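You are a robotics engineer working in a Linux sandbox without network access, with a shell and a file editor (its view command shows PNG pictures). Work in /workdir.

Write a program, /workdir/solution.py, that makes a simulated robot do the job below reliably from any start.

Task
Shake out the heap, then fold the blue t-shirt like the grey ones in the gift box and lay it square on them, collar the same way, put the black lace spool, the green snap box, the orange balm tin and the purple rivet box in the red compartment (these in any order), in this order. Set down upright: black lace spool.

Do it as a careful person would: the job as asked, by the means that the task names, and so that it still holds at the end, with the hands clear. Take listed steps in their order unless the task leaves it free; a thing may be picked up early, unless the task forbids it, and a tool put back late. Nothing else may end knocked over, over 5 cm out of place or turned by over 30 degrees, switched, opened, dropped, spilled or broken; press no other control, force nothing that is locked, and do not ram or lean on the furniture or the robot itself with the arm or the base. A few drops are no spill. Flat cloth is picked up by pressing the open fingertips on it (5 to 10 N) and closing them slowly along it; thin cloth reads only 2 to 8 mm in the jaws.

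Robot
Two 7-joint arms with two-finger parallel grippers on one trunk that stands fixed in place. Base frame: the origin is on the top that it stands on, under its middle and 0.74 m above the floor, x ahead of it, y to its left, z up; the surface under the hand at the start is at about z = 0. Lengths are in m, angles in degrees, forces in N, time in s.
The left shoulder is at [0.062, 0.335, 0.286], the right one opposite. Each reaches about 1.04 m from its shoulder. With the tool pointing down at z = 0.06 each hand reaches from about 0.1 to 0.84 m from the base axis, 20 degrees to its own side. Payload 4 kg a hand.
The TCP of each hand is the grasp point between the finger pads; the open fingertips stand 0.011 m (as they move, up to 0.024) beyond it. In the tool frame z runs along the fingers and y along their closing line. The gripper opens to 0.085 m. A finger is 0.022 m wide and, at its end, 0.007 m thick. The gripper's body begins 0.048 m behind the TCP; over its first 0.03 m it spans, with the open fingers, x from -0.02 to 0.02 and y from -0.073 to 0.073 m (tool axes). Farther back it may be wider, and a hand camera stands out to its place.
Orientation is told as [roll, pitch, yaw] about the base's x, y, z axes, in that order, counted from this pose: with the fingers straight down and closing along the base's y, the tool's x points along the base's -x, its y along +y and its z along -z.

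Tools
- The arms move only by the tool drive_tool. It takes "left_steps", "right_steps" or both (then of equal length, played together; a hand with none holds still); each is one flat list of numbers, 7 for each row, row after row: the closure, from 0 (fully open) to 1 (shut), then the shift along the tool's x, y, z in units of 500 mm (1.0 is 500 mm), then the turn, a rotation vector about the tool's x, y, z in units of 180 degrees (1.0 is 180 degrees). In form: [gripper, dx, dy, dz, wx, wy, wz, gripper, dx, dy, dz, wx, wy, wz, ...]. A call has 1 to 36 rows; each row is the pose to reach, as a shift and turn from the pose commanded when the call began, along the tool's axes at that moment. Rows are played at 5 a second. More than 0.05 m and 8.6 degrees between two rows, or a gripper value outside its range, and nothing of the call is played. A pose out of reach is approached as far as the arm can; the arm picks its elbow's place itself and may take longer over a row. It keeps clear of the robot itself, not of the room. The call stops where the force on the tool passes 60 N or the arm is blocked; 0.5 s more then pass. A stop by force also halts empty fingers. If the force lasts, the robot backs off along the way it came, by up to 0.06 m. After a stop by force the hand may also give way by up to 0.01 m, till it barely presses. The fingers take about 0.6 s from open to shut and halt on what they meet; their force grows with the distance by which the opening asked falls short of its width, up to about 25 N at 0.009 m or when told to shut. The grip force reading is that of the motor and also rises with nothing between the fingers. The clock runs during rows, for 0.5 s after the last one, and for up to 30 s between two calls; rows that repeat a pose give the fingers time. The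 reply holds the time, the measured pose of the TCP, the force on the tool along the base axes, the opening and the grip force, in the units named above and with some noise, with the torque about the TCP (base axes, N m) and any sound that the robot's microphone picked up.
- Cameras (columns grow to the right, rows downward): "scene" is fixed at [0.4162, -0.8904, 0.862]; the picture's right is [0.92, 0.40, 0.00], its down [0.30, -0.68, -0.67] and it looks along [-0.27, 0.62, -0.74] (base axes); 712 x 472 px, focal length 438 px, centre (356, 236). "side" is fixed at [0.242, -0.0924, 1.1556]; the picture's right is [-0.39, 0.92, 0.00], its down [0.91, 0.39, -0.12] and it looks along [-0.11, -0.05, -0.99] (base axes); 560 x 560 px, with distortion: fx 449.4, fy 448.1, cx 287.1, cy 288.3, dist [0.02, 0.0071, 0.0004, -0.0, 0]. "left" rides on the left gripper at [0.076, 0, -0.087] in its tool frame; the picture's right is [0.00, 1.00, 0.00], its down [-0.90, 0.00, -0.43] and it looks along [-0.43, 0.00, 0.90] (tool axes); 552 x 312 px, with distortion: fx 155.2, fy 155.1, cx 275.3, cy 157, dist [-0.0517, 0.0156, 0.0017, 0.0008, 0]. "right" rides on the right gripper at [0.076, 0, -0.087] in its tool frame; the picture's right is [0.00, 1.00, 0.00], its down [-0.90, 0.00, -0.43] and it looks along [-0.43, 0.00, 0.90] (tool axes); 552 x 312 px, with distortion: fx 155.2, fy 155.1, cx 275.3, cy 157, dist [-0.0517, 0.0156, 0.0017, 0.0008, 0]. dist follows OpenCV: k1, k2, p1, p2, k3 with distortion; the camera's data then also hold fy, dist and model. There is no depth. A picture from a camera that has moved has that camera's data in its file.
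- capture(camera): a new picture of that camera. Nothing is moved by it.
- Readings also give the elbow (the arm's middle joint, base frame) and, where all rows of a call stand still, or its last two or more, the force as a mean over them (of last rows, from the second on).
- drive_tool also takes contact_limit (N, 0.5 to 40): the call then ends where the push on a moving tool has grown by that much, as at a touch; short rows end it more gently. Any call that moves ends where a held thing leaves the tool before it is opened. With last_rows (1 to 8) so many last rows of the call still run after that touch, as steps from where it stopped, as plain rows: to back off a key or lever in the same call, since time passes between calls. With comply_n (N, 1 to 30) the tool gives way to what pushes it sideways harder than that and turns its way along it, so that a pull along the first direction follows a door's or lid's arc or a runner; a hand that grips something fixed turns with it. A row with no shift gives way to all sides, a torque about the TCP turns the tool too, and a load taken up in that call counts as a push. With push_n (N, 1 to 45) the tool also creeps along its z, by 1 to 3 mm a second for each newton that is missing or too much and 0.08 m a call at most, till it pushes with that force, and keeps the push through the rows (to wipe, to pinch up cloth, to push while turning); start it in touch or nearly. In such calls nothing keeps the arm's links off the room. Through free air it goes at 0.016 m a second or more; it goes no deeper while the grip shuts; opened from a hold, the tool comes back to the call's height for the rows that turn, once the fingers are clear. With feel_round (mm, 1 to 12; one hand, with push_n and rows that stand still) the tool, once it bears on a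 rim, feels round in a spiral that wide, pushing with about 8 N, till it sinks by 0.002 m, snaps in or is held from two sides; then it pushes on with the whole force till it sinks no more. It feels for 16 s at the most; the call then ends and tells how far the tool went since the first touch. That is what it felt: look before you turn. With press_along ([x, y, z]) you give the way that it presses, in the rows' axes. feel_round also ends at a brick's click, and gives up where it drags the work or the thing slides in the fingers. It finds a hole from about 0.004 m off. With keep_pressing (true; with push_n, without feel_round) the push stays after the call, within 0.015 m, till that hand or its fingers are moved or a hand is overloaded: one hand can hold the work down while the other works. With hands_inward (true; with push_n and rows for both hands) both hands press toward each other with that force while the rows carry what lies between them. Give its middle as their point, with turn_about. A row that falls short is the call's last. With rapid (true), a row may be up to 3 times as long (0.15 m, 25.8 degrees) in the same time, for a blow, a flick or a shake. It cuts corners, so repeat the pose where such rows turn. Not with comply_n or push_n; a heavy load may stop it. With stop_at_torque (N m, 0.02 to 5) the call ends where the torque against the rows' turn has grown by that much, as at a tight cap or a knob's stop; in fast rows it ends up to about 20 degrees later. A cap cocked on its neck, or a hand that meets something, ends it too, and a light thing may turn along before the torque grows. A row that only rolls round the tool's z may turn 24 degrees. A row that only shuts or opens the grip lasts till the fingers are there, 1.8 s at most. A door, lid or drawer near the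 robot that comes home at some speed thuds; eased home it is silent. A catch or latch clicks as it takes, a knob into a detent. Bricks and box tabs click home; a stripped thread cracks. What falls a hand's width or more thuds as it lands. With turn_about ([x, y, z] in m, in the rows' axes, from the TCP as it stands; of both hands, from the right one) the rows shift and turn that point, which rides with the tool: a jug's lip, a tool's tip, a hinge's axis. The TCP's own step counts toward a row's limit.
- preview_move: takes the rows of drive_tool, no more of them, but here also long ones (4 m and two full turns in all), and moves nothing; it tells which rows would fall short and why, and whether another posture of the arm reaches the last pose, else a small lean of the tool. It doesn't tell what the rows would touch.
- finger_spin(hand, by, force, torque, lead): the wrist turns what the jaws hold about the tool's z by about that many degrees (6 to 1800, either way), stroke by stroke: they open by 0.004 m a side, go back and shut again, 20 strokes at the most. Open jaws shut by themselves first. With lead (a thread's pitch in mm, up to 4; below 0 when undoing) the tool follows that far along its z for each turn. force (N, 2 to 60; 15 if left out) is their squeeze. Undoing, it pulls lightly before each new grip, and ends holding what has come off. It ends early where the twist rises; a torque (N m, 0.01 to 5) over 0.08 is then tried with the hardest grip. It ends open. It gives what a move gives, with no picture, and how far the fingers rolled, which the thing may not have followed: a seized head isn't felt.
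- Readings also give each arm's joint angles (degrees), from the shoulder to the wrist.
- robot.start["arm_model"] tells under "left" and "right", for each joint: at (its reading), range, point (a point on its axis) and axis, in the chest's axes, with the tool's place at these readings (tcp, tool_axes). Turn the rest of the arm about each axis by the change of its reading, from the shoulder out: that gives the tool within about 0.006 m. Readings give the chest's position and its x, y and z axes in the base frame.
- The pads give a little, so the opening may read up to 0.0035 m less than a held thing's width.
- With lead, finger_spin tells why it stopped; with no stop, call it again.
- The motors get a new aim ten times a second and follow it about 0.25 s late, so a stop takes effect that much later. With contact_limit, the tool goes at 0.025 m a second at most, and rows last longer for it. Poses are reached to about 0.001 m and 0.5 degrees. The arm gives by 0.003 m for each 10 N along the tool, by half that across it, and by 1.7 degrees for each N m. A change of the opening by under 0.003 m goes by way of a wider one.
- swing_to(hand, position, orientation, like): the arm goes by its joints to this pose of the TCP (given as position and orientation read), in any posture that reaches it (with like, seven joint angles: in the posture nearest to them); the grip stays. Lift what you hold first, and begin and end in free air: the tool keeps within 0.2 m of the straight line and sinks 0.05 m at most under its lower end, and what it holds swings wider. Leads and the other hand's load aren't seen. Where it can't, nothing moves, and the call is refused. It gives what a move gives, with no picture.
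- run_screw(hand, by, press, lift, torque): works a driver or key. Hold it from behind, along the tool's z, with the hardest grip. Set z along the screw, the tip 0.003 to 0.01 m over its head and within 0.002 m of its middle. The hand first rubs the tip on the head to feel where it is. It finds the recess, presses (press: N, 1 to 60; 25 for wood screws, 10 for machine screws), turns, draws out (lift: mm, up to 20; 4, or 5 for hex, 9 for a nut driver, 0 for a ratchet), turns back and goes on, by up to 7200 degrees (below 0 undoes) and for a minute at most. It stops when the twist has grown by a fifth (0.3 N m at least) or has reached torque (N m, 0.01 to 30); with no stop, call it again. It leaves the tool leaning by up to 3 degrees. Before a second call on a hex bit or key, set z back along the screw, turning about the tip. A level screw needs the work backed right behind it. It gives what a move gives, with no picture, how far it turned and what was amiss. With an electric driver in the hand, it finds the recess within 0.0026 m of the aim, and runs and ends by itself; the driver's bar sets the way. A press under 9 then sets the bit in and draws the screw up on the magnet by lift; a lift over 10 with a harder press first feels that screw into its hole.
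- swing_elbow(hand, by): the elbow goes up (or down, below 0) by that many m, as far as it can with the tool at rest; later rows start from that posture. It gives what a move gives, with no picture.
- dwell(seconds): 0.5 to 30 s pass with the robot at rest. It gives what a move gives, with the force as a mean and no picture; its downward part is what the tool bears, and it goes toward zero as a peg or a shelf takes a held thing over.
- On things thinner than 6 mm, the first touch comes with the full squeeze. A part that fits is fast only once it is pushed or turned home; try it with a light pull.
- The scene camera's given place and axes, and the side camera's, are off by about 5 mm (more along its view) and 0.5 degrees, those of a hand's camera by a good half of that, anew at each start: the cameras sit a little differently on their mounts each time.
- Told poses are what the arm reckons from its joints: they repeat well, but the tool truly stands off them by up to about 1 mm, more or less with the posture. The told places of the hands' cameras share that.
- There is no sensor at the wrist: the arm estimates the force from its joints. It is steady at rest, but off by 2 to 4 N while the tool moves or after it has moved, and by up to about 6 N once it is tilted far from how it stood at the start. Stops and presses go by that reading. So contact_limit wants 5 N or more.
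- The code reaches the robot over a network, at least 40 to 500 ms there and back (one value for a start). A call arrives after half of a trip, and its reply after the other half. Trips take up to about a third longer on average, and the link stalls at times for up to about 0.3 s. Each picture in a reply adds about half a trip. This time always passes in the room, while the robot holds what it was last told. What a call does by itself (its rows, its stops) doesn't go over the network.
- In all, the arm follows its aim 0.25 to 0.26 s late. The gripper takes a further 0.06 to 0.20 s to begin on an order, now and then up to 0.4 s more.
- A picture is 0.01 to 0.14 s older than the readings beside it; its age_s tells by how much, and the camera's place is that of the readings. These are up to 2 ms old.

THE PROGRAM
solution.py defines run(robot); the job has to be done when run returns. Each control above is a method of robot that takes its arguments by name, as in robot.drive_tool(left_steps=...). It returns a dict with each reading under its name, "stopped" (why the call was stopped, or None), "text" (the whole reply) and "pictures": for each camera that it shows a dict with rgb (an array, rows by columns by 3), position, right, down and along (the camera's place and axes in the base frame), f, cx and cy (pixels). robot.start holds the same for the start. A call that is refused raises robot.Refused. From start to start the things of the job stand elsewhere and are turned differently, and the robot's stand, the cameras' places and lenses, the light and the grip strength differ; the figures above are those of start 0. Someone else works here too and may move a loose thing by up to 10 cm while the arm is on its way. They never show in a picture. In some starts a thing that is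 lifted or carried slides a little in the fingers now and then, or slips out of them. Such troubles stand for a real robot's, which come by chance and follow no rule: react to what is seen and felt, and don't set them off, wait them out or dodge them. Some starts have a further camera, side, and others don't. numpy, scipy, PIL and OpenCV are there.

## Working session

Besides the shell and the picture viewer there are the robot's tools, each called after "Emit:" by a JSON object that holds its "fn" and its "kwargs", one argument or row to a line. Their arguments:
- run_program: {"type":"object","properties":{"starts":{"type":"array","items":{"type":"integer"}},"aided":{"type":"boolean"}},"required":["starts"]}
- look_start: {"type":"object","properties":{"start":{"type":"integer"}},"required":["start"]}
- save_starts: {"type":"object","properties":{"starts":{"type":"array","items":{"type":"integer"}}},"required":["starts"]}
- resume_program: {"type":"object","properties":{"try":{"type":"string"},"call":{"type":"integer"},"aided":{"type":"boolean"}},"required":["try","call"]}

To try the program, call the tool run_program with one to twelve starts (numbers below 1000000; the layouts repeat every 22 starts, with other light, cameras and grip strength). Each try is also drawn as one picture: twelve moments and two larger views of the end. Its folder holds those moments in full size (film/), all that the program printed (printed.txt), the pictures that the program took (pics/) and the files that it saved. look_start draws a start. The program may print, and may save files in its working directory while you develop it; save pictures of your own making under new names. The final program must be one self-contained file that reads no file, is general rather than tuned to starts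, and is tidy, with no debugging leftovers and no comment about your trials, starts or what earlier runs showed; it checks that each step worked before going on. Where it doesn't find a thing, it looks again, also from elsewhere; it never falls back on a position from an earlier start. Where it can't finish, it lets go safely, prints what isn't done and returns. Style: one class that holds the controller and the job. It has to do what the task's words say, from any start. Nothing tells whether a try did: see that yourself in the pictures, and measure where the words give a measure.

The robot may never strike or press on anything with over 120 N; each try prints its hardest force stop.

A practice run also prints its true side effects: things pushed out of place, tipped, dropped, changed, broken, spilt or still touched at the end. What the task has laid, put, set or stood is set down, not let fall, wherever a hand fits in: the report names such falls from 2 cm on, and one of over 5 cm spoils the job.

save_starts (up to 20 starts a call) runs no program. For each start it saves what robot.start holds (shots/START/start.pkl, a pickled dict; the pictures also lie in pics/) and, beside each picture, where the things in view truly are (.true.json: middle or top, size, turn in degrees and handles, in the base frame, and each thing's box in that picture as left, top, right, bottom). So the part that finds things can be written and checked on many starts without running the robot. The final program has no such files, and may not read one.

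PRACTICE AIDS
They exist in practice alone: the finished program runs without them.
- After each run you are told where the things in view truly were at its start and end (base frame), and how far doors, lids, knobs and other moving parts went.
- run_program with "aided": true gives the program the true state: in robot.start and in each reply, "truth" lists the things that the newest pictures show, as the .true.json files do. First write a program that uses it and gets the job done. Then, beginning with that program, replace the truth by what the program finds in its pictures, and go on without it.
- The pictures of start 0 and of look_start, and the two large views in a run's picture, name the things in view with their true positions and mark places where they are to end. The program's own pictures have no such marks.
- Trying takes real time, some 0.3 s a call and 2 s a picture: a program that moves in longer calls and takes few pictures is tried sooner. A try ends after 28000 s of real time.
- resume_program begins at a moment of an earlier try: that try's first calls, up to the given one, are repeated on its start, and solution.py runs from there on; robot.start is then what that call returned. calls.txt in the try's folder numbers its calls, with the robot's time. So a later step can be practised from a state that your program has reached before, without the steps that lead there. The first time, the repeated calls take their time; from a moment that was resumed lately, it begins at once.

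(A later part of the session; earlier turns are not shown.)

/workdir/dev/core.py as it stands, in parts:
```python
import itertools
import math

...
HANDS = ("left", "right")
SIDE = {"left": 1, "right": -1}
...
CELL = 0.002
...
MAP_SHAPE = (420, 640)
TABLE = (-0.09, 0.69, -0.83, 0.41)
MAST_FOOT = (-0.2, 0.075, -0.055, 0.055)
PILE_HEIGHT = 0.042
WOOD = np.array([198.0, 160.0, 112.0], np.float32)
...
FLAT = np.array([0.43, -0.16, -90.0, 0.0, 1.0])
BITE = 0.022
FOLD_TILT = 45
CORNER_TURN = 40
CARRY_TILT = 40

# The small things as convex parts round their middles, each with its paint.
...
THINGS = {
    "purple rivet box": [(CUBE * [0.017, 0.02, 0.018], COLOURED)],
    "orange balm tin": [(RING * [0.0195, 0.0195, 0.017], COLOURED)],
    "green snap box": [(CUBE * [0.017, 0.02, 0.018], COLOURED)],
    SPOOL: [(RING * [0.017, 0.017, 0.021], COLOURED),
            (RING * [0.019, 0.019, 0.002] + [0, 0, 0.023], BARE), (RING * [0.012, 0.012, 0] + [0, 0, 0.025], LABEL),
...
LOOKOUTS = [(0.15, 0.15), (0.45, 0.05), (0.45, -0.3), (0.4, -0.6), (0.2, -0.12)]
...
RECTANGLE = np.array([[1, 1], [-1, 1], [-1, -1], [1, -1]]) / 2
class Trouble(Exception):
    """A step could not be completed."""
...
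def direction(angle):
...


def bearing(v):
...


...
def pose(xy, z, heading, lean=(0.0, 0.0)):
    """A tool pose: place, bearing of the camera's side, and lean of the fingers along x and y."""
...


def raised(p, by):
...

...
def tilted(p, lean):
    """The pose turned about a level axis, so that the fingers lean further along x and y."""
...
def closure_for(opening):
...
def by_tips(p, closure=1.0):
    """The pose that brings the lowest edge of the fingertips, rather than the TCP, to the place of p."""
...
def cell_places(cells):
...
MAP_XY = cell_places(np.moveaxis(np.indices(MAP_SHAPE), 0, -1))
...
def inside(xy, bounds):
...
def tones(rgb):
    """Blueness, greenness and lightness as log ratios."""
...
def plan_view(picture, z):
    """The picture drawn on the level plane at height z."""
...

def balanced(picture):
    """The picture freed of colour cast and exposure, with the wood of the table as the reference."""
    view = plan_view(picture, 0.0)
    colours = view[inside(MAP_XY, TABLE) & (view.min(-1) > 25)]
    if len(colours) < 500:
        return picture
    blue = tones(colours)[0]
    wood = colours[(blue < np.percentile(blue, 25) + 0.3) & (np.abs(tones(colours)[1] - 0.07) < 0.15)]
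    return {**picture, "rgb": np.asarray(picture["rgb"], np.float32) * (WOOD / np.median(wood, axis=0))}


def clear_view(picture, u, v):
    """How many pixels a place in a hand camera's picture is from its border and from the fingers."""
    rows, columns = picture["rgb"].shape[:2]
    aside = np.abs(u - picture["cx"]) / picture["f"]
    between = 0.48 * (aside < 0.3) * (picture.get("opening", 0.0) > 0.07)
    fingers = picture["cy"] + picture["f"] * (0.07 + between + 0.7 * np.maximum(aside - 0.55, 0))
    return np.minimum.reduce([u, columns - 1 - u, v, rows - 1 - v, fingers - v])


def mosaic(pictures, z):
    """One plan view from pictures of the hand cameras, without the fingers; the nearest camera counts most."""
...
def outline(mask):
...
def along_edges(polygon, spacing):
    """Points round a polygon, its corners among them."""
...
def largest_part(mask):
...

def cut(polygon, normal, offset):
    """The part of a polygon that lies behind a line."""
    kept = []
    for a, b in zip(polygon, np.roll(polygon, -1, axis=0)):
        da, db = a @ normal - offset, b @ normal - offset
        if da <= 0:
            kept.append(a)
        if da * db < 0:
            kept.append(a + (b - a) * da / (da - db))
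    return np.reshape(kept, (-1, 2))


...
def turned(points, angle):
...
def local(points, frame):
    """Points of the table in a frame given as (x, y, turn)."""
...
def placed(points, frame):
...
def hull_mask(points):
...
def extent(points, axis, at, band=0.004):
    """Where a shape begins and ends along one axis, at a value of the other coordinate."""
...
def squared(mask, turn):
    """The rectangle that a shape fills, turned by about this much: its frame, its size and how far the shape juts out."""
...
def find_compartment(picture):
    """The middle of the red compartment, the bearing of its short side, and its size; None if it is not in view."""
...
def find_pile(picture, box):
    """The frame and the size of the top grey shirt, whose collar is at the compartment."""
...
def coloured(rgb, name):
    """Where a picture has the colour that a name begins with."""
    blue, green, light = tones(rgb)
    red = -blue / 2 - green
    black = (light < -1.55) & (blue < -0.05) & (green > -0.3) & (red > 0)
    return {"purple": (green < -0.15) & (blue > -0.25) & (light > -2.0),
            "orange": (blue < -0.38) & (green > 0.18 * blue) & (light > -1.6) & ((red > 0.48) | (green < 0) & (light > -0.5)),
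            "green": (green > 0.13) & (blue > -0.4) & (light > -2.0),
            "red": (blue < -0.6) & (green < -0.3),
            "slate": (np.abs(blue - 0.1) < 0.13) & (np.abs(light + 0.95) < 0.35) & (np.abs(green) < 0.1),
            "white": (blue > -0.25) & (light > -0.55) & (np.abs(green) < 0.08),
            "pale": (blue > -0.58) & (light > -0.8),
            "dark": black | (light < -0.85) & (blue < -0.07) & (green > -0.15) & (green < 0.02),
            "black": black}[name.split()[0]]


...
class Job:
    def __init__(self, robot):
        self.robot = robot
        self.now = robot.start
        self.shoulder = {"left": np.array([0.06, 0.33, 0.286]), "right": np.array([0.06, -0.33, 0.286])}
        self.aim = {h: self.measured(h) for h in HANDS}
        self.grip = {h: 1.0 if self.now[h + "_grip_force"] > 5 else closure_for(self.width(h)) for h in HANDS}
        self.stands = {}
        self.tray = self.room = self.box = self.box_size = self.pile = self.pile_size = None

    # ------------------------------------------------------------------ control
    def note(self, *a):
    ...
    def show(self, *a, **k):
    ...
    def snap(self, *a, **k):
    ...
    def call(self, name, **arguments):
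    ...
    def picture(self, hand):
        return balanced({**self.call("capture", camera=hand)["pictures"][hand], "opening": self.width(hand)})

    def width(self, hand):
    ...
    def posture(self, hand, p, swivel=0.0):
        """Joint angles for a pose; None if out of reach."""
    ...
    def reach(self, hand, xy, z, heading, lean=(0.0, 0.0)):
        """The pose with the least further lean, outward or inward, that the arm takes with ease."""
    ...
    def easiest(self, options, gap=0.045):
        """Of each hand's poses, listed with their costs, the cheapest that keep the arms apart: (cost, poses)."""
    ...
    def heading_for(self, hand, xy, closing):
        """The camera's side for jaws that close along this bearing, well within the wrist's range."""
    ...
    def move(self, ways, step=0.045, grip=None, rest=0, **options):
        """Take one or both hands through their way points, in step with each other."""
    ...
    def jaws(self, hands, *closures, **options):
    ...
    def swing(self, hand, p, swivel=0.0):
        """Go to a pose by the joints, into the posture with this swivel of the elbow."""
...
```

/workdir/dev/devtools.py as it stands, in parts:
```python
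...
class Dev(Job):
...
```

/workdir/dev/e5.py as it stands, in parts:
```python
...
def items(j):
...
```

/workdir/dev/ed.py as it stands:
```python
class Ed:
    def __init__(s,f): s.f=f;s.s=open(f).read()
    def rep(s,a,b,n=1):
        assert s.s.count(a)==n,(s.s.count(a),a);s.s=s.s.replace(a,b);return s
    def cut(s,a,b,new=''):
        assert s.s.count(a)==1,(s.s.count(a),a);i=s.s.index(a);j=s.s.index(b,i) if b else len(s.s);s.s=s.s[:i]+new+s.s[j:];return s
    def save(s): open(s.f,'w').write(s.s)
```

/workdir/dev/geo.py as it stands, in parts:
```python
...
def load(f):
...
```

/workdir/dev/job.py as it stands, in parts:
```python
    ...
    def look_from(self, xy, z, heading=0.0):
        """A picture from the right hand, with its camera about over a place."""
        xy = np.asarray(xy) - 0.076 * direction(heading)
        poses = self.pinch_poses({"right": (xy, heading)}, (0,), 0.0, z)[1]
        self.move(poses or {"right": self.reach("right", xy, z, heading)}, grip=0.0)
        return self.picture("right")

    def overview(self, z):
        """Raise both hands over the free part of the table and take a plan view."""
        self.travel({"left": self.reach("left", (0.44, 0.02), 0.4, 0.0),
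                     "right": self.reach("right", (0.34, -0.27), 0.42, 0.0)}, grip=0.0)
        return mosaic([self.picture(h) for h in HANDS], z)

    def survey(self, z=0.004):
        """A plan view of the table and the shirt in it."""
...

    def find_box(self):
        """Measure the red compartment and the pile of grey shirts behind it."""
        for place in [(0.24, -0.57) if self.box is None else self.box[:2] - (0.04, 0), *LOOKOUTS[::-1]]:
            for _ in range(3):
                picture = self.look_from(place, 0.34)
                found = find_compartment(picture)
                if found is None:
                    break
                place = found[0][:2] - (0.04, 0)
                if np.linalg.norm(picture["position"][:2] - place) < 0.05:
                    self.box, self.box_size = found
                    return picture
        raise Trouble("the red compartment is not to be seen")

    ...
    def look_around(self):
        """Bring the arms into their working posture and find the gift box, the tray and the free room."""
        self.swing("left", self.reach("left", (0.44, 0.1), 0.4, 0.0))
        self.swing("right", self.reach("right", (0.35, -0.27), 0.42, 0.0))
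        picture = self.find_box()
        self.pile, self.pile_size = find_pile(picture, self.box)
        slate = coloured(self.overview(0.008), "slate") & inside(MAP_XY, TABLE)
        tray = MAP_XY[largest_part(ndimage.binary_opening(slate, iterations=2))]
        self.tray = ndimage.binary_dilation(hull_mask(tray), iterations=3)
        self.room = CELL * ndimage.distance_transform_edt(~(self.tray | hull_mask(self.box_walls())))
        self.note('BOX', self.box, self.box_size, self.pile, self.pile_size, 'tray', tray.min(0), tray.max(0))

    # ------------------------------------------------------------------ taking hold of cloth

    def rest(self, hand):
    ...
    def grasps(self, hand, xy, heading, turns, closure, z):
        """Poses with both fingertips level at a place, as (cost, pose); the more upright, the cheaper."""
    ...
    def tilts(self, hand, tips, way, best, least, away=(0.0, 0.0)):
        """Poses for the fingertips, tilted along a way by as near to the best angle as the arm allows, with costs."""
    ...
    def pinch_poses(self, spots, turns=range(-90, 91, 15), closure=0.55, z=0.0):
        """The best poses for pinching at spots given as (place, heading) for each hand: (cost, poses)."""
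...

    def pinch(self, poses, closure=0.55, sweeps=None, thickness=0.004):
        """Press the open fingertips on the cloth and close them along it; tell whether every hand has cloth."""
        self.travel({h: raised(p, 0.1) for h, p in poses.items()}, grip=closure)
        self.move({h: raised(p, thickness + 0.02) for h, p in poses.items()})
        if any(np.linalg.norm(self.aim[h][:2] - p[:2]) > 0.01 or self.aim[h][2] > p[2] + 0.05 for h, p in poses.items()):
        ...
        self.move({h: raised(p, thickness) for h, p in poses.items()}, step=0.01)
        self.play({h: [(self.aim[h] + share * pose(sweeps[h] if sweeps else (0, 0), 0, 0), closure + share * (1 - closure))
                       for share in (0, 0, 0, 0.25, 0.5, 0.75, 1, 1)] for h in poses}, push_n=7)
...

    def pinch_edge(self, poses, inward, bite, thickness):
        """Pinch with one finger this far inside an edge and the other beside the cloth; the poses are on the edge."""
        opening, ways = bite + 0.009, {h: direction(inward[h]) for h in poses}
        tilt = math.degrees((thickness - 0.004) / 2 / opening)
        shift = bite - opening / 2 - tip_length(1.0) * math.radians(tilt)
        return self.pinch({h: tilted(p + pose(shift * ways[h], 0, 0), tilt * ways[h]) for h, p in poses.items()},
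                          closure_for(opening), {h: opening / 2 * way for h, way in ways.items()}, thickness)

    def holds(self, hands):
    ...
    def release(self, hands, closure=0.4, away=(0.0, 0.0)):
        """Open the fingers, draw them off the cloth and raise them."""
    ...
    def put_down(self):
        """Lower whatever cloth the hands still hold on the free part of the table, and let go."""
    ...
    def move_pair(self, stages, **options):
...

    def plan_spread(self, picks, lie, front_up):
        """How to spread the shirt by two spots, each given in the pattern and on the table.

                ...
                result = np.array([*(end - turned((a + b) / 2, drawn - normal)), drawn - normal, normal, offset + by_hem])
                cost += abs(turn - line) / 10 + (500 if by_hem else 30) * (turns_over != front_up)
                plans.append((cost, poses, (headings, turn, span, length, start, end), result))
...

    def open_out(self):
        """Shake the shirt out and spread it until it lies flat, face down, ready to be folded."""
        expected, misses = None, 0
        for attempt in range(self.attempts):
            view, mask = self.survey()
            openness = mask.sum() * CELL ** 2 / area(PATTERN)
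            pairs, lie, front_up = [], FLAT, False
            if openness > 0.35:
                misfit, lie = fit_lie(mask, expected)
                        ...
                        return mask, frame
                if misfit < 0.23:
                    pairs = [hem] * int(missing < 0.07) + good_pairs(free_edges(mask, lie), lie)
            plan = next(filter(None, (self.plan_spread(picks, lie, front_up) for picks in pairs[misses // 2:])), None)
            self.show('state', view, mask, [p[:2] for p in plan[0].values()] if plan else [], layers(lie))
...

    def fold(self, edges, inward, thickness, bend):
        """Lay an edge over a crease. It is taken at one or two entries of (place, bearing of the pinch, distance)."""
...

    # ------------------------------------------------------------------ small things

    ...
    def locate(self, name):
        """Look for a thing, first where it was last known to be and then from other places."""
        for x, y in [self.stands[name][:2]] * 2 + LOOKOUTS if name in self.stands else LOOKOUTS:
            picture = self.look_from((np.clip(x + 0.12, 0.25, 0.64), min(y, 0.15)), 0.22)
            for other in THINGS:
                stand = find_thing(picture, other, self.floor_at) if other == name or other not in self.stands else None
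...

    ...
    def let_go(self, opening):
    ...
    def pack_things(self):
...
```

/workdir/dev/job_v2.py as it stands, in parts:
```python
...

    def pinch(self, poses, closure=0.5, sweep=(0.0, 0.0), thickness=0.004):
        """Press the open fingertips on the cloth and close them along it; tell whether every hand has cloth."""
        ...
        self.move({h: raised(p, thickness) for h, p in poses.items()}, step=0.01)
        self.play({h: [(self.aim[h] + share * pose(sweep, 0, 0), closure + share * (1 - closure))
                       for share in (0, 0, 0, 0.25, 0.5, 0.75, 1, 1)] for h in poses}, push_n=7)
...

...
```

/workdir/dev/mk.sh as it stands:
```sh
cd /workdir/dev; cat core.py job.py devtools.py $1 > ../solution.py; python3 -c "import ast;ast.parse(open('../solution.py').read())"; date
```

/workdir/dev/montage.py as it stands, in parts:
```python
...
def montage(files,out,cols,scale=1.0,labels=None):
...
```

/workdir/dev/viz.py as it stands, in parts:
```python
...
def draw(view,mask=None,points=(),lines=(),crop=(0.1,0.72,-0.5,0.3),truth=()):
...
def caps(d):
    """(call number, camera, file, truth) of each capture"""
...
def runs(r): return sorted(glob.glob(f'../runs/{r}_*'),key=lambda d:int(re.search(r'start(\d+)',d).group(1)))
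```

```bash
cd /workdir/dev; cp core.py core_v3.py; cp job.py job_v3.py; cat > p4.py <<'E'
from ed import Ed
e=Ed('core.py')
e.rep('''BITE = 0.022
FOLD_TILT = 45
CORNER_TURN = 40
CARRY_TILT = 40
''','''BITE = 0.024
FOLD_TILT = 45
NARROWER = 0.019
BOX_AT_HAND = np.array([0.5, -0.56, 0.0])
''')
e.rep('''    return {**picture, "rgb": np.asarray(picture["rgb"], np.float32) * (WOOD / np.median(wood, axis=0))}
''','''    unclipped = np.median(wood[wood[:, 0] <= max(250, np.percentile(wood[:, 0], 5))], axis=0)
    reference = unclipped * np.median(wood[:, 2]) / unclipped[2]
    return {**picture, "rgb": np.asarray(picture["rgb"], np.float32) * (WOOD / reference)}
''')
e.rep('''(np.abs(blue - 0.1) < 0.13) & (np.abs(light + 0.95) < 0.35) & (np.abs(green) < 0.1),''',
 '''(np.abs(blue - 0.05) < 0.2) & (np.abs(light + 1.0) < 0.55) & (np.abs(green) < 0.1),
            "blue": (blue > 0.16) & (green > -0.15) & (green < 0.04) & (light > -1.3),''')
e.rep('''self.pile_size = None
''','''self.pile_size = None
''')
e.s=e.s.rstrip('\n')+'''

    def untwist(self, hand):
        """Bring an arm whose elbow has wandered aside back into its working posture."""
        if abs(self.now[hand + "_joint angles"][2]) > 70:
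            self.call("swing_elbow", hand=hand, by=0.3)
            with contextlib.suppress(self.robot.Refused):
                self.swing(hand, self.aim[hand])
'''
e.rep("import itertools\n","import contextlib\nimport itertools\n")
e.save()

e=Ed('job.py')
e.rep('''        poses = self.pinch_poses({"right": (xy, heading)}, (0,), 0.0, z)[1]
''','''        if abs(xy[1] - self.aim["right"][1]) > 0.4:
            self.move({"right": self.reach("right", (0.44, -0.3), 0.22, 0.0)}, grip=0.0)
            self.untwist("right")
        poses = self.pinch_poses({"right": (xy, heading)}, (0,), 0.0, z)[1]
''')
e.rep('''0.42, 0.0)}, grip=0.0)
''','''0.42, 0.0)}, grip=0.0)
        for hand in HANDS:
            self.untwist(hand)
''')
e.cut('    def find_box(self):','    # ------------------------------------------------------------------ taking hold','''    def find_box(self, pile_in_view):
        """Measure the red compartment, and the pile of grey shirts behind it unless that is covered."""
        for place in [(0.24, -0.57) if self.box is None else self.box[:2] - (0.04, 0), *LOOKOUTS[::-1]]:
            for _ in range(3):
                picture = self.look_from(place, 0.34)
                found = find_compartment(picture)
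                if found is None:
                    break
                box, self.box_size = found
                place = box[:2] - (0.04, 0)
                if np.linalg.norm(picture["position"][:2] - place) < 0.05:
                    if pile_in_view:
                        self.box, (self.pile, self.pile_size) = box, find_pile(picture, box)
                    self.box_is_at(box)
                    self.note('BOX', self.box, self.box_size, self.pile, self.pile_size)
                    return
        raise Trouble("the red compartment is not to be seen")

    def box_is_at(self, box):
        """Note a new place of the compartment; the pile goes with it, and the free room changes."""
        self.pile = np.array([*placed(local(self.pile[:2], self.box), box), self.pile[2] + box[2] - self.box[2]])
        self.box = box
        self.room = CELL * ndimage.distance_transform_edt(~(self.tray | hull_mask(self.box_walls())))

    def box_walls(self):
        """Points along the walls of the gift box and of its compartment."""
        compartment = RECTANGLE * (self.box_size + 0.004)
        whole = compartment.copy()
        whole[1:3, 0] = 2 * local(self.pile[:2], self.box)[0] + compartment[0, 0]
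        return placed(np.vstack([along_edges(whole, 0.005), along_edges(compartment, 0.005)]), self.box)

    def look_around(self):
        """Bring the arms into their working posture and find the tray and the gift box."""
        self.swing("left", self.reach("left", (0.44, 0.1), 0.4, 0.0))
        self.swing("right", self.reach("right", (0.35, -0.27), 0.42, 0.0))
        self.tray = tray_mask(self.overview(0.008))
        self.note('TRAY', MAP_XY[self.tray].min(0), MAP_XY[self.tray].max(0))
        self.find_box(True)

''')
e.rep('''        expected, misses = None, 0
''','''        expected, misses, rejected = None, 0, 0
''')
e.rep('''            pairs, lie, front_up = [], FLAT, False
''','''            pairs, lie, turn_over = [], FLAT, False
''')
e.rep('''                if misfit < 0.23:
''','''                rejected += in_place and not front_up
                turn_over = front_up or in_place and rejected % 2 == 0
                if misfit < 0.23:
''')
e.rep("self.plan_spread(picks, lie, front_up) for","self.plan_spread(picks, lie, turn_over) for")
e.rep("def plan_spread(self, picks, lie, front_up)","def plan_spread(self, picks, lie, turn_over)")
e.rep("(turns_over != front_up)","(turns_over != turn_over)")
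e.cut('    def fold(self, edges','    # ------------------------------------------------------------------ small things','''    def fold(self, edges, inward, thickness, bite):
        """Lay an edge over a crease. It is taken at one or two entries of (place, distance from the crease)."""
        way, plans, turns = direction(inward), [], (-180, 0, 180)
        for hands in (HANDS, HANDS[::-1]) if len(edges) == 2 else (["right"],):
            spots, distances = {}, {}
            for hand in sorted(hands):
                place, distance = edges[hands.index(hand)]
                heading = self.heading_for(hand, place, inward)
                while distance > bite and not self.grasps(hand, place, heading, turns, 0.55, 0.0):
                    place, distance = place + 0.005 * way, distance - 0.005
                spots[hand], distances[hand] = (place, heading), distance
            cost, poses = self.pinch_poses(spots, turns)
            plans.append((cost - 1000 * sum(distances.values()), poses, spots, distances))
        _, poses, spots, distances = min(plans, key=lambda plan: plan[0])
        if poses is None:
            self.note('NO FOLD POSES', edges)
            return
        goals = {h: pose(spots[h][0] + (2 * distances[h] - bite) * way, 0.012 + 2 * thickness, p[3]) for h, p in poses.items()}
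        ends = self.easiest({h: self.tilts(h, goal, -way, FOLD_TILT, -45, 0.03 * way) for h, goal in goals.items()})[1]
        if len(poses) == 1:
            self.move({"left": self.rest("left")})
        if ends and self.pinch_edge(poses, inward, bite, thickness):
            arcs = {h: [raised(self.aim[h] + (1 - math.cos(t)) / 2 * (ends[h] - self.aim[h]),
                               0.75 * (distances[h] - bite + 0.005) * math.sin(t)) for t in np.linspace(0, math.pi, 13)[1:]]
                    for h in poses}
            if not self.move(arcs, step=0.03):
                self.snap('scene')
                self.release(poses, 0.77, 0.03 * way)
        self.put_down()

    def fold_side(self, mask, frame, side, crease):
        """Fold one side in at this distance from the middle line, and tuck in a sleeve that juts out."""
        for _ in range(4):
            cloth = local(MAP_XY[mask], frame) * [1, side]
            along = np.arange(extent(cloth, 0, crease - 0.02, 0.02)[0] + 0.022, 0.18, 0.004)
            beyond = np.array([extent(cloth, 1, u)[1] for u in along]) - crease
            bump = (beyond - ndimage.grey_opening(beyond, 30, mode="nearest")) * (along > -0.05)
            self.note('SIDE', side, (1000 * beyond[::6]).astype(int), 'bump', bump.max())
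            if np.percentile(beyond, 70) > 0.032:
                firm = np.minimum(ndimage.minimum_filter1d(beyond, 5), 0.125)
                sleeve = np.argmax(np.where(np.abs(along - 0.11) < 0.03, firm + along / 2, -1))
                picks = [(along[k], firm[k], firm[k]) for k in (0, sleeve) if firm[k] > 0.032]
            elif np.minimum(bump, beyond - 0.008).max() > 0.012:
                tip = np.argmax(bump)
                distance = max(beyond[tip], beyond[tip] - bump[tip] + BITE + 0.002)
                picks = [(along[tip], distance, distance + 0.02)]
            else:
                picks = []
            if not picks:
                break
            edges = [(placed([u, side * (crease + out)], frame), distance) for u, out, distance in picks]
            self.fold(edges, frame[2] - 90 * side, 0.004, BITE)
            view, mask = self.survey(0.006)
            self.show('side', view, mask, [e[0] for e in edges], [placed(RECTANGLE * [0.475, 2 * crease] - [0.0175, 0], frame)])
        return mask

    def fold_in_half(self, mask, frame):
        """Lay the hem on the shoulders."""
        for _ in range(3):
            cloth = local(MAP_XY[mask], frame)
            hem, collar = cloth[:, 0].min(), cloth[:, 0].max()
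            if collar - hem < 0.38:
                break
            edges = []
            for side, border in zip((-1, 1), extent(cloth, 1, hem + 0.03, 0.01)):
                u = extent(cloth, 0, border - side * 0.015, 0.008)[0]
                edges.append((placed([u, border - side * 0.02], frame), (collar - 0.012 - u) / 2))
            self.fold(edges, frame[2], 0.008, BITE + 0.003)
            view, mask = self.survey(0.014)
            self.show('half', view, mask, [e[0] for e in edges])
            self.snap('scene')
        return mask

    def fold_shirt(self):
        """Shake the shirt out, fold both sides in and then fold it in half; give its outline."""
        mask, frame = self.open_out()
        for side in (1, -1):
            mask = self.fold_side(mask, frame, side, self.pile_size[1] / 2 - NARROWER)
        return self.fold_in_half(mask, frame)

    # ------------------------------------------------------------------ laying on the pile

    def slide_box(self, goal, pile_in_view):
        """Take the gift box by its front wall and slide it along the table until its compartment is at the goal."""
        self.move({"left": self.rest("left")})
        for _ in range(4):
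            self.find_box(pile_in_view)
            if np.linalg.norm(self.box[:2] - goal[:2]) < 0.02 and abs(self.box[2] - goal[2]) < 6:
                return
            grasp, end = (by_tips(pose(placed([self.box_size[0] / 2 + 0.002, 0], box), 0.011, box[2] - 90))
                          for box in (self.box, goal))
            self.move({"right": [raised(grasp, 0.12), raised(grasp, 0.028)]}, grip=0.55)
            if not self.move({"right": grasp}, contact_limit=10):
                self.jaws(["right"], 0.8, 1.0)
                if self.holds(["right"]) and not self.move({"right": end}, step=0.015):
                    self.box_is_at(goal)
            self.snap('scene')
            self.let_go(0.025)
        raise Trouble("the gift box could not be slid along the table")

    def carry_to_pile(self, mask, bite, all_layers):
        """Take the folded shirt by its fold in both hands and lay it face up on the pile; tell whether it got there."""
        frame, size, _ = squared(mask, FLAT[2])
        cloth, span, length, turn = local(MAP_XY[mask], frame), size[1] - 0.044, size[0] - bite, frame[2] + 180

        def tips(hand, middle, z, turn):
            outward = SIDE[hand] * direction(turn + 90)
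            return pose(middle + span / 2 * outward, z, turn - 90, -{"left": 27, "right": 13}[hand] * outward)

        def station(middle, z, turn, tilt):
            return self.easiest({h: self.tilts(h, tips(h, middle, z, turn), direction(turn), tilt, -40) for h in HANDS}, 0.03)[1]

        edges = {h: placed([extent(cloth, 0, -SIDE[h] * span / 2, 0.008)[0], 0], frame) for h in HANDS}
        stages = [station(edges["left"] + shift * direction(frame[2]), z, turn, 0) for shift, z in ((0.045, 0.08), (0.12, 0.23))]
        lifted, end = edges["left"] + 0.14 * direction(frame[2]), bite - size[0] / 2 - 0.004
        start = placed([end + length + 0.03, 0], self.pile)
        stages += [station(lifted + share * (start - lifted), length + 0.075, turn + share * (self.pile[2] - turn), round(20 * share))
                   for share in np.linspace(0, 1, 6)]
        stages += [station(placed([end + u, 0], self.pile), PILE_HEIGHT + z, self.pile[2], tilt) for u, z, tilt in (
            (length - 0.03, length - 0.04, 20), (0.5 * length, 0.5 * length, 20), (0.03, 0.045, 20), (0, 0.02, 20))]
        self.note('CARRY', [s and [np.round(p[4:]).tolist() for p in s.values()] for s in stages])
        poses = {h: by_tips(tips(h, edges[h], 0.004, turn), 0.55) for h in HANDS}
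        if not all(stages) or not self.pinch_edge(poses, frame[2], bite, 0.014):
            return False
        if all_layers and min(map(self.width, HANDS)) < 0.0048:
            return False
        for part in (stages[:3], stages[3:8]):
            if self.move_pair(part, step=0.03) or not self.holds(HANDS):
                return False
            self.snap('scene')
        self.move_pair(stages[8:], step=0.02)
        self.snap('scene')
        self.release(HANDS, 0.65, -0.012 * direction(self.pile[2]))
        self.move({"left": [raised(stages[-3]["left"], 0.04), self.reach("left", (0.36, -0.2), 0.25, -60.0), self.rest("left")]})
        return True

    def square_up(self):
        """Draw the folded shirt by an edge until it lies in the middle of the pile; give its outline."""
        for left_over in reversed(range(3)):
            view = mosaic([self.look_from(placed([0.05, 0], self.pile), 0.3)], PILE_HEIGHT + 0.014)
            mask = ndimage.binary_fill_holes(largest_part(ndimage.binary_opening(coloured(view, "blue"))))
            if not mask.any():
                raise Trouble("the blue t-shirt is not on the pile")
            frame, size, jut = squared(mask, self.pile[2])
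            self.show('pile', view, mask, [], [placed(RECTANGLE * self.pile_size, self.pile)])
            self.snap('scene')
            error, twist = local(self.pile[:2], frame), math.radians(self.pile[2] - frame[2])
            self.note('PILE', error, math.degrees(twist), size, jut)
            axis = np.argmax(np.abs(error))
            if not left_over or abs(error[axis]) < 0.012 or self.untidiness(mask, self.pile[2]) > 1.5:
                return mask
            cloth, outward = local(MAP_XY[mask], frame), np.sign(error) * (np.arange(2) == axis)
            edges = [extent(cloth, axis, s, 0.008)[int(error[axis] > 0)] * np.abs(outward) + s * (outward == 0)
                     for s in np.arange(-0.04, 0.041, 0.005)]
            edge = min(edges, key=lambda r: abs((turned(r, 90) @ error) / (r @ r + 0.085 ** 2) - twist) + 20 * r[1 - axis] ** 2)
            self.draw_edge(placed(edge, frame), placed(edge + error, frame), frame[2] + bearing(-outward), math.degrees(twist))

    def draw_edge(self, edge, goal, inward, twist):
        """Pinch an edge of the shirt on the pile and slide it to a goal."""
        way, bite = direction(inward), BITE + 0.006
        poses = self.pinch_poses({"right": (edge, self.heading_for("right", edge, inward))}, (-180, 0, 180), z=PILE_HEIGHT)[1]
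        if poses and self.pinch_edge(poses, inward, bite, 0.012):
            goal = self.pile[:2] + turned(goal + (bite - 0.008) * way - self.pile[:2], twist)
            tips = pose(goal, PILE_HEIGHT + 0.014, poses["right"][3] + twist, poses["right"][4:])
            end = self.easiest({"right": self.tilts("right", tips, way, 35, -20, -0.03 * way)})[1]
            if end:
                self.move({"right": [raised(self.aim["right"], 0.012), end["right"]]}, step=0.012)
                self.snap('scene')
            self.release(["right"], 0.7, -0.03 * way)
        elif self.grip["right"] == 1:
            self.release(["right"], 0.7)

    def untidiness(self, mask, turn, pile=None):
        """How far the folded shirt is from a neat one like those of the pile; up to 1 is neat."""
        frame, size, jut = squared(mask, turn)
        faults = [*np.abs(size - self.pile_size) / 0.024, jut / 0.014]
        if pile is not None:
            faults.append(np.abs(local(placed(RECTANGLE * size, frame), pile) - RECTANGLE * self.pile_size).max() / 0.024)
        return max(faults)

    def lay_on_pile(self, mask):
        """Lay the folded shirt on the pile; tell whether it got there."""
        for attempt in range(3):
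            if self.carry_to_pile(mask, 0.033 + 0.005 * attempt, attempt == 0):
                return True
            self.put_down()
            mask = self.survey(0.014)[1]
            if self.untidiness(mask, FLAT[2]) > 1.5 or (self.room[mask] == 0).any():
                break
        return False

    def take_off_box(self):
        """Draw the shirt back on to the free part of the table, if any of it lies on the gift box."""
        for _ in range(3):
            view = mosaic([self.look_from(self.box[:2], 0.34)], PILE_HEIGHT)
            cloth = ndimage.distance_transform_edt(coloured(view, "blue") & (self.room < 0.02))
            if cloth.max() * CELL < 0.008:
                return
            spot = cell_places(np.unravel_index(np.argmax(cloth), MAP_SHAPE))
            poses = self.pinch_poses({"right": (spot, 0.0)}, z=PILE_HEIGHT)[1]
            if poses:
                self.pinch(poses, thickness=0.012)
            self.put_down()

    def pack_shirt(self):
        """Shake out, fold and lay the shirt; begin again where the outcome is not neat.

        Both hands reach the pile only when the gift box is drawn forward; it is then slid back to its place.
        """
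        home = self.box
        for left_over in reversed(range(self.rounds)):
            mask = self.fold_shirt()
            self.note('FOLDED', *squared(mask, FLAT[2]))
            if self.untidiness(mask, FLAT[2]) > (1.2 if left_over else 2.5):
                continue
            self.slide_box(BOX_AT_HAND, True)
            neat = self.lay_on_pile(mask) and self.untidiness(self.square_up(), self.pile[2], self.pile) <= 1
            self.note('NEAT', neat)
            if left_over and not neat:
                self.take_off_box()
            self.slide_box(home, False)
            if neat:
                return
        raise Trouble("the shirt could not be folded neatly")

''')
e.rep('''        opening, ways = bite + 0.009, {h: direction(inward[h]) for h in poses}
''','''        opening, way = bite + 0.009, direction(inward)
''')
e.rep('''        return self.pinch({h: tilted(p + pose(shift * ways[h], 0, 0), tilt * ways[h]) for h, p in poses.items()},
                          closure_for(opening), {h: opening / 2 * way for h, way in ways.items()}, thickness)
''','''        return self.pinch({h: tilted(p + pose(shift * way, 0, 0), tilt * way) for h, p in poses.items()},
                          closure_for(opening), opening / 2 * way, thickness)
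''')
e.rep("sweeps=None","sweep=(0.0, 0.0)").rep("pose(sweeps[h] if sweeps else (0, 0), 0, 0)","pose(sweep, 0, 0)")
e.cut('''        for x, y in [self.stands[name][:2]] * 2''','''            for other in THINGS:''','''        views = [(self.stands[name][:2], *view) for view in ((0.12, 0.22), (0.07, 0.13), (0.18, 0.2)) if name in self.stands]
        for (x, y), ahead, z in views + [(place, 0.12, 0.22) for place in LOOKOUTS]:
            picture = self.look_from((np.clip(x + ahead, 0.25, 0.64), min(y, 0.15)), z)
''')
e.rep('''        self.find_box()
        self.swing("right", self.reach("right", (0.38, -0.3), 0.25, 0.0))
''','')
e.save()
e=Ed('core.py')
e.rep('''def cut(polygon''','''def tray_mask(view):
    """Where the tray is: the dark thing that the green and purple boxes stand on."""
    boxes = ndimage.binary_opening(coloured(view, "green") | coloured(view, "purple"), iterations=3)
    dark = ndimage.binary_closing(coloured(view, "slate") | coloured(view, "orange") | boxes, iterations=2)
    dark = ndimage.binary_opening(dark & inside(MAP_XY, TABLE) & ~inside(MAP_XY, MAST_FOOT), iterations=4)
    tray = largest_part(ndimage.binary_propagation(boxes & dark, mask=dark))
    return ndimage.binary_dilation(hull_mask(MAP_XY[tray]), iterations=2)


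def cut(polygon''').save()
E
python3 p4.py; cat > e7.py <<'E'

def run(robot):
    import traceback
    global BITE,NARROWER
    j=Dev(robot); j.attempts=9; j.rounds=1
    k=int(abs(robot.start['left_position'][0]*1e4)+0.5)
    BITE=(0.024,0.028)[k%2]; NARROWER=(0.012,0.019)[k//2%2]
    j.note('VARIANT',BITE,NARROWER)
    j.look_around()
    try: j.pack_shirt()
    except Exception:
        j.note('ERROR',traceback.format_exc()); j.put_down()
        if 'NEAT' not in open('log.txt').read(): return
    try: j.pack_things()
    except Exception: j.note('ERROR',traceback.format_exc())
    j.look_from(j.box[:2]-(0.08,0),0.25); j.note('TRUTH',j.now.get('truth'))
E
sh mk.sh e7.py; cat > t20.py <<'E'
from viz import *
from scipy import ndimage
ims=[]
for d in runs('008'):
    c=caps(d);pairs=[(a,b) for a,b in zip(c,c[1:]) if a[1]=='left' and b[1]=='right' and b[0]==a[0]+1]
    V=lambda p,z:C.mosaic([C.balanced({**load(x[2]),'opening':0.085}) for x in p],z)
    view=V(pairs[0],0.008);T=C.tray_mask(view)
    ims.append(cv2.resize(draw(view,T,crop=(-0.1,0.4,-0.05,0.4)),None,fx=.42,fy=.42))
for d in runs('008'):
    cs={c[0]:c for c in caps(d)}
    for f in sorted(glob.glob(d+'/v*pile.jpg'))[::3]:
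        view=V([cs[int(f.split('/v')[-1][:3])]],0.056);m=ndimage.binary_fill_holes(C.largest_part(ndimage.binary_opening(C.coloured(view,'blue'))))
        ims.append(cv2.resize(draw(view,m,crop=(-0.1,0.4,-0.8,-0.35)),None,fx=.42,fy=.42))
montage(ims,'m1.png',9)
E
python3 t20.py
```

```text
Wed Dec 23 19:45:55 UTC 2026
```

View /workdir/dev/m1.png

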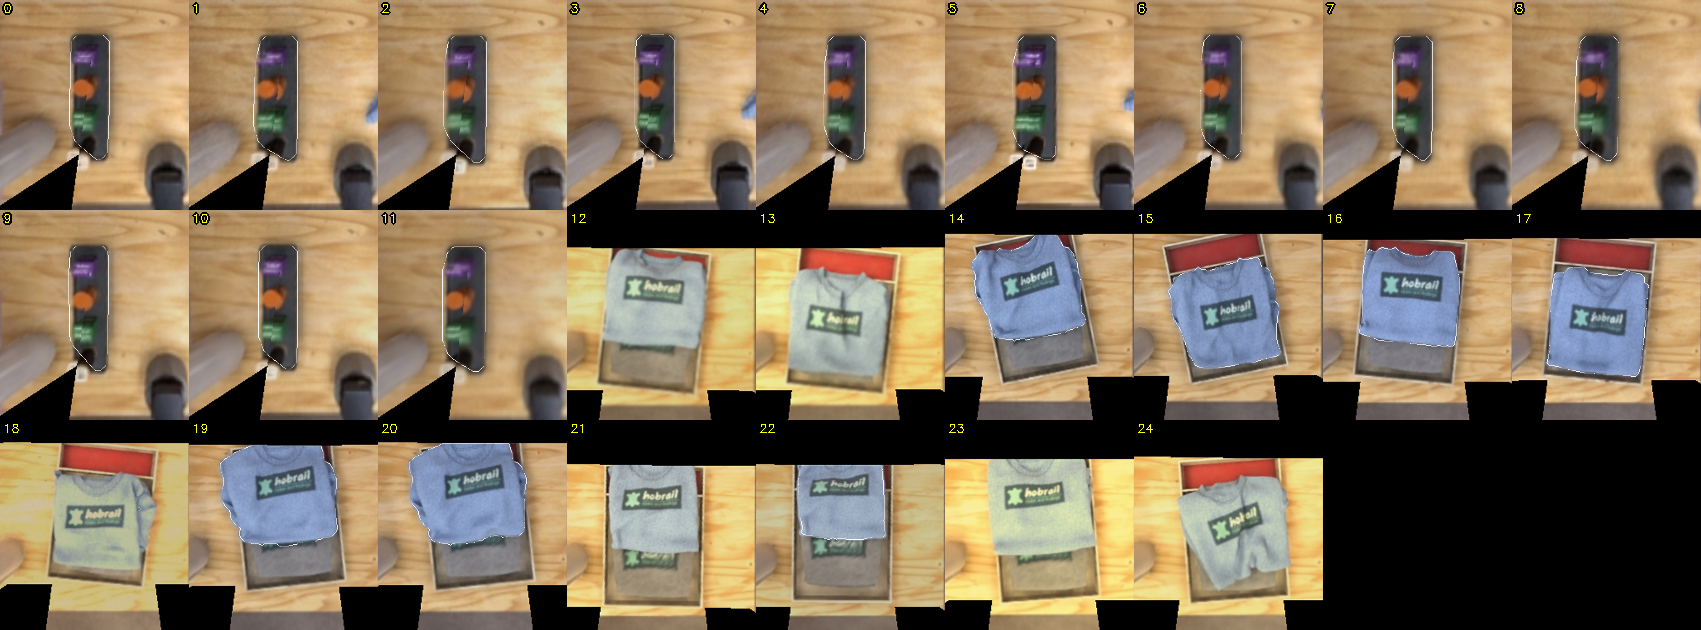

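```bash
cd /workdir/dev; python3 - <<'E'
from ed import Ed
e=Ed('core.py')
e.cut('def balanced(picture)','def clear_view','''def wood_colour(picture):
    """The colour that the table has in a picture."""
    view = plan_view(picture, 0.0)
    colours = view[inside(MAP_XY, TABLE) & (view.min(-1) > 25)]
    if len(colours) < 500:
        return WOOD
    blue, green, _ = tones(colours)
    return np.median(colours[(blue < np.percentile(blue, 25) + 0.3) & (np.abs(green - 0.07) < 0.15)], axis=0)


def balanced(picture, usual=None):
    """The picture freed of colour cast and exposure by the table's colour; if that is washed out, by its usual one."""
    wood = wood_colour(picture)
    if usual is not None and wood[0] > 222:
        wood = usual * wood[2] / usual[2]
    return {**picture, "rgb": np.asarray(picture["rgb"], np.float32) * (WOOD / wood)}


''')
e.rep('''        return balanced({**self.call("capture", camera=hand)["pictures"][hand], "opening": self.width(hand)})
''','''        picture = {**self.call("capture", camera=hand)["pictures"][hand], "opening": self.width(hand)}
        if hand not in self.wood:
            self.wood[hand] = wood_colour(picture)
        return balanced(picture, self.wood[hand])
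''')
e.rep("        self.stands = {}\n","        self.wood, self.stands = {}, {}\n")
e.save()
E
cat > t20.py <<'E'
from viz import *
from scipy import ndimage
ims=[]
for d in runs('008'):
    c=caps(d);cs={x[0]:x for x in c};first=[b for a,b in zip(c,c[1:]) if a[1]=='left' and b[1]=='right'][0];w=C.wood_colour(load(first[2]))
    print(d[-7:],w.astype(int),C.wood_colour(load(c[0][2])).astype(int),end=' ')
    for f in sorted(glob.glob(d+'/v*pile.jpg'))[::3]:
        p=load(cs[int(f.split('/v')[-1][:3])][2])
        view=C.mosaic([C.balanced({**p,'opening':0.085},w)],0.056);m=ndimage.binary_fill_holes(C.largest_part(ndimage.binary_opening(C.coloured(view,'blue'))))
        print(C.wood_colour(p).astype(int),np.round(np.median(C.tones(view[m]),1),2),end=' ')
        ims.append(cv2.resize(draw(view,m,crop=(-0.1,0.4,-0.8,-0.35)),None,fx=.5,fy=.5))
    print()
montage(ims,'m1.png',7)
E
python3 t20.py
```

```text
_start1 [189 153 104] [200 163 112] 
_start2 [199 155 105] [212 167 114] 
_start8 [227 169 107] [250 195 132] [252 206 143] [ 0.32 -0.03  0.03] [253 207 141] [ 0.35 -0.04 -0.01] 
_start9 [178 143  99] [186 149 105] [185 150 106] [ 0.39 -0.04  0.03] [213 173 123] [ 0.39 -0.04  0.01] 
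start10 [224 173 117] [242 191 131] 
start11 [192 143  91] [208 156 100] 
start13 [175 135  87] [180 139  91] [208 162 107] [ 0.4  -0.05  0.05] [200 156 103] [ 0.41 -0.05  0.05] 
start15 [218 175 126] [252 216 163] [253 241 184] [ 0.28 -0.01 -0.11] 
start16 [167 132  93] [200 159 115] [222 179 130] [ 0.4  -0.05  0.02] [213 171 124] [ 0.37 -0.04  0.04] 
start19 [207 154  97] [213 163 105] [248 194 135] [ 0.37 -0.04  0.03] [239 188 132] [ 0.37 -0.04  0.02] 
start20 [201 167 120] [218 186 135] 
start21 [243 188 131] [249 200 145] [253 214 159] [0.28 0.01 0.05] [252 209 153] [ 0.31 -0.02  0.01] 
```

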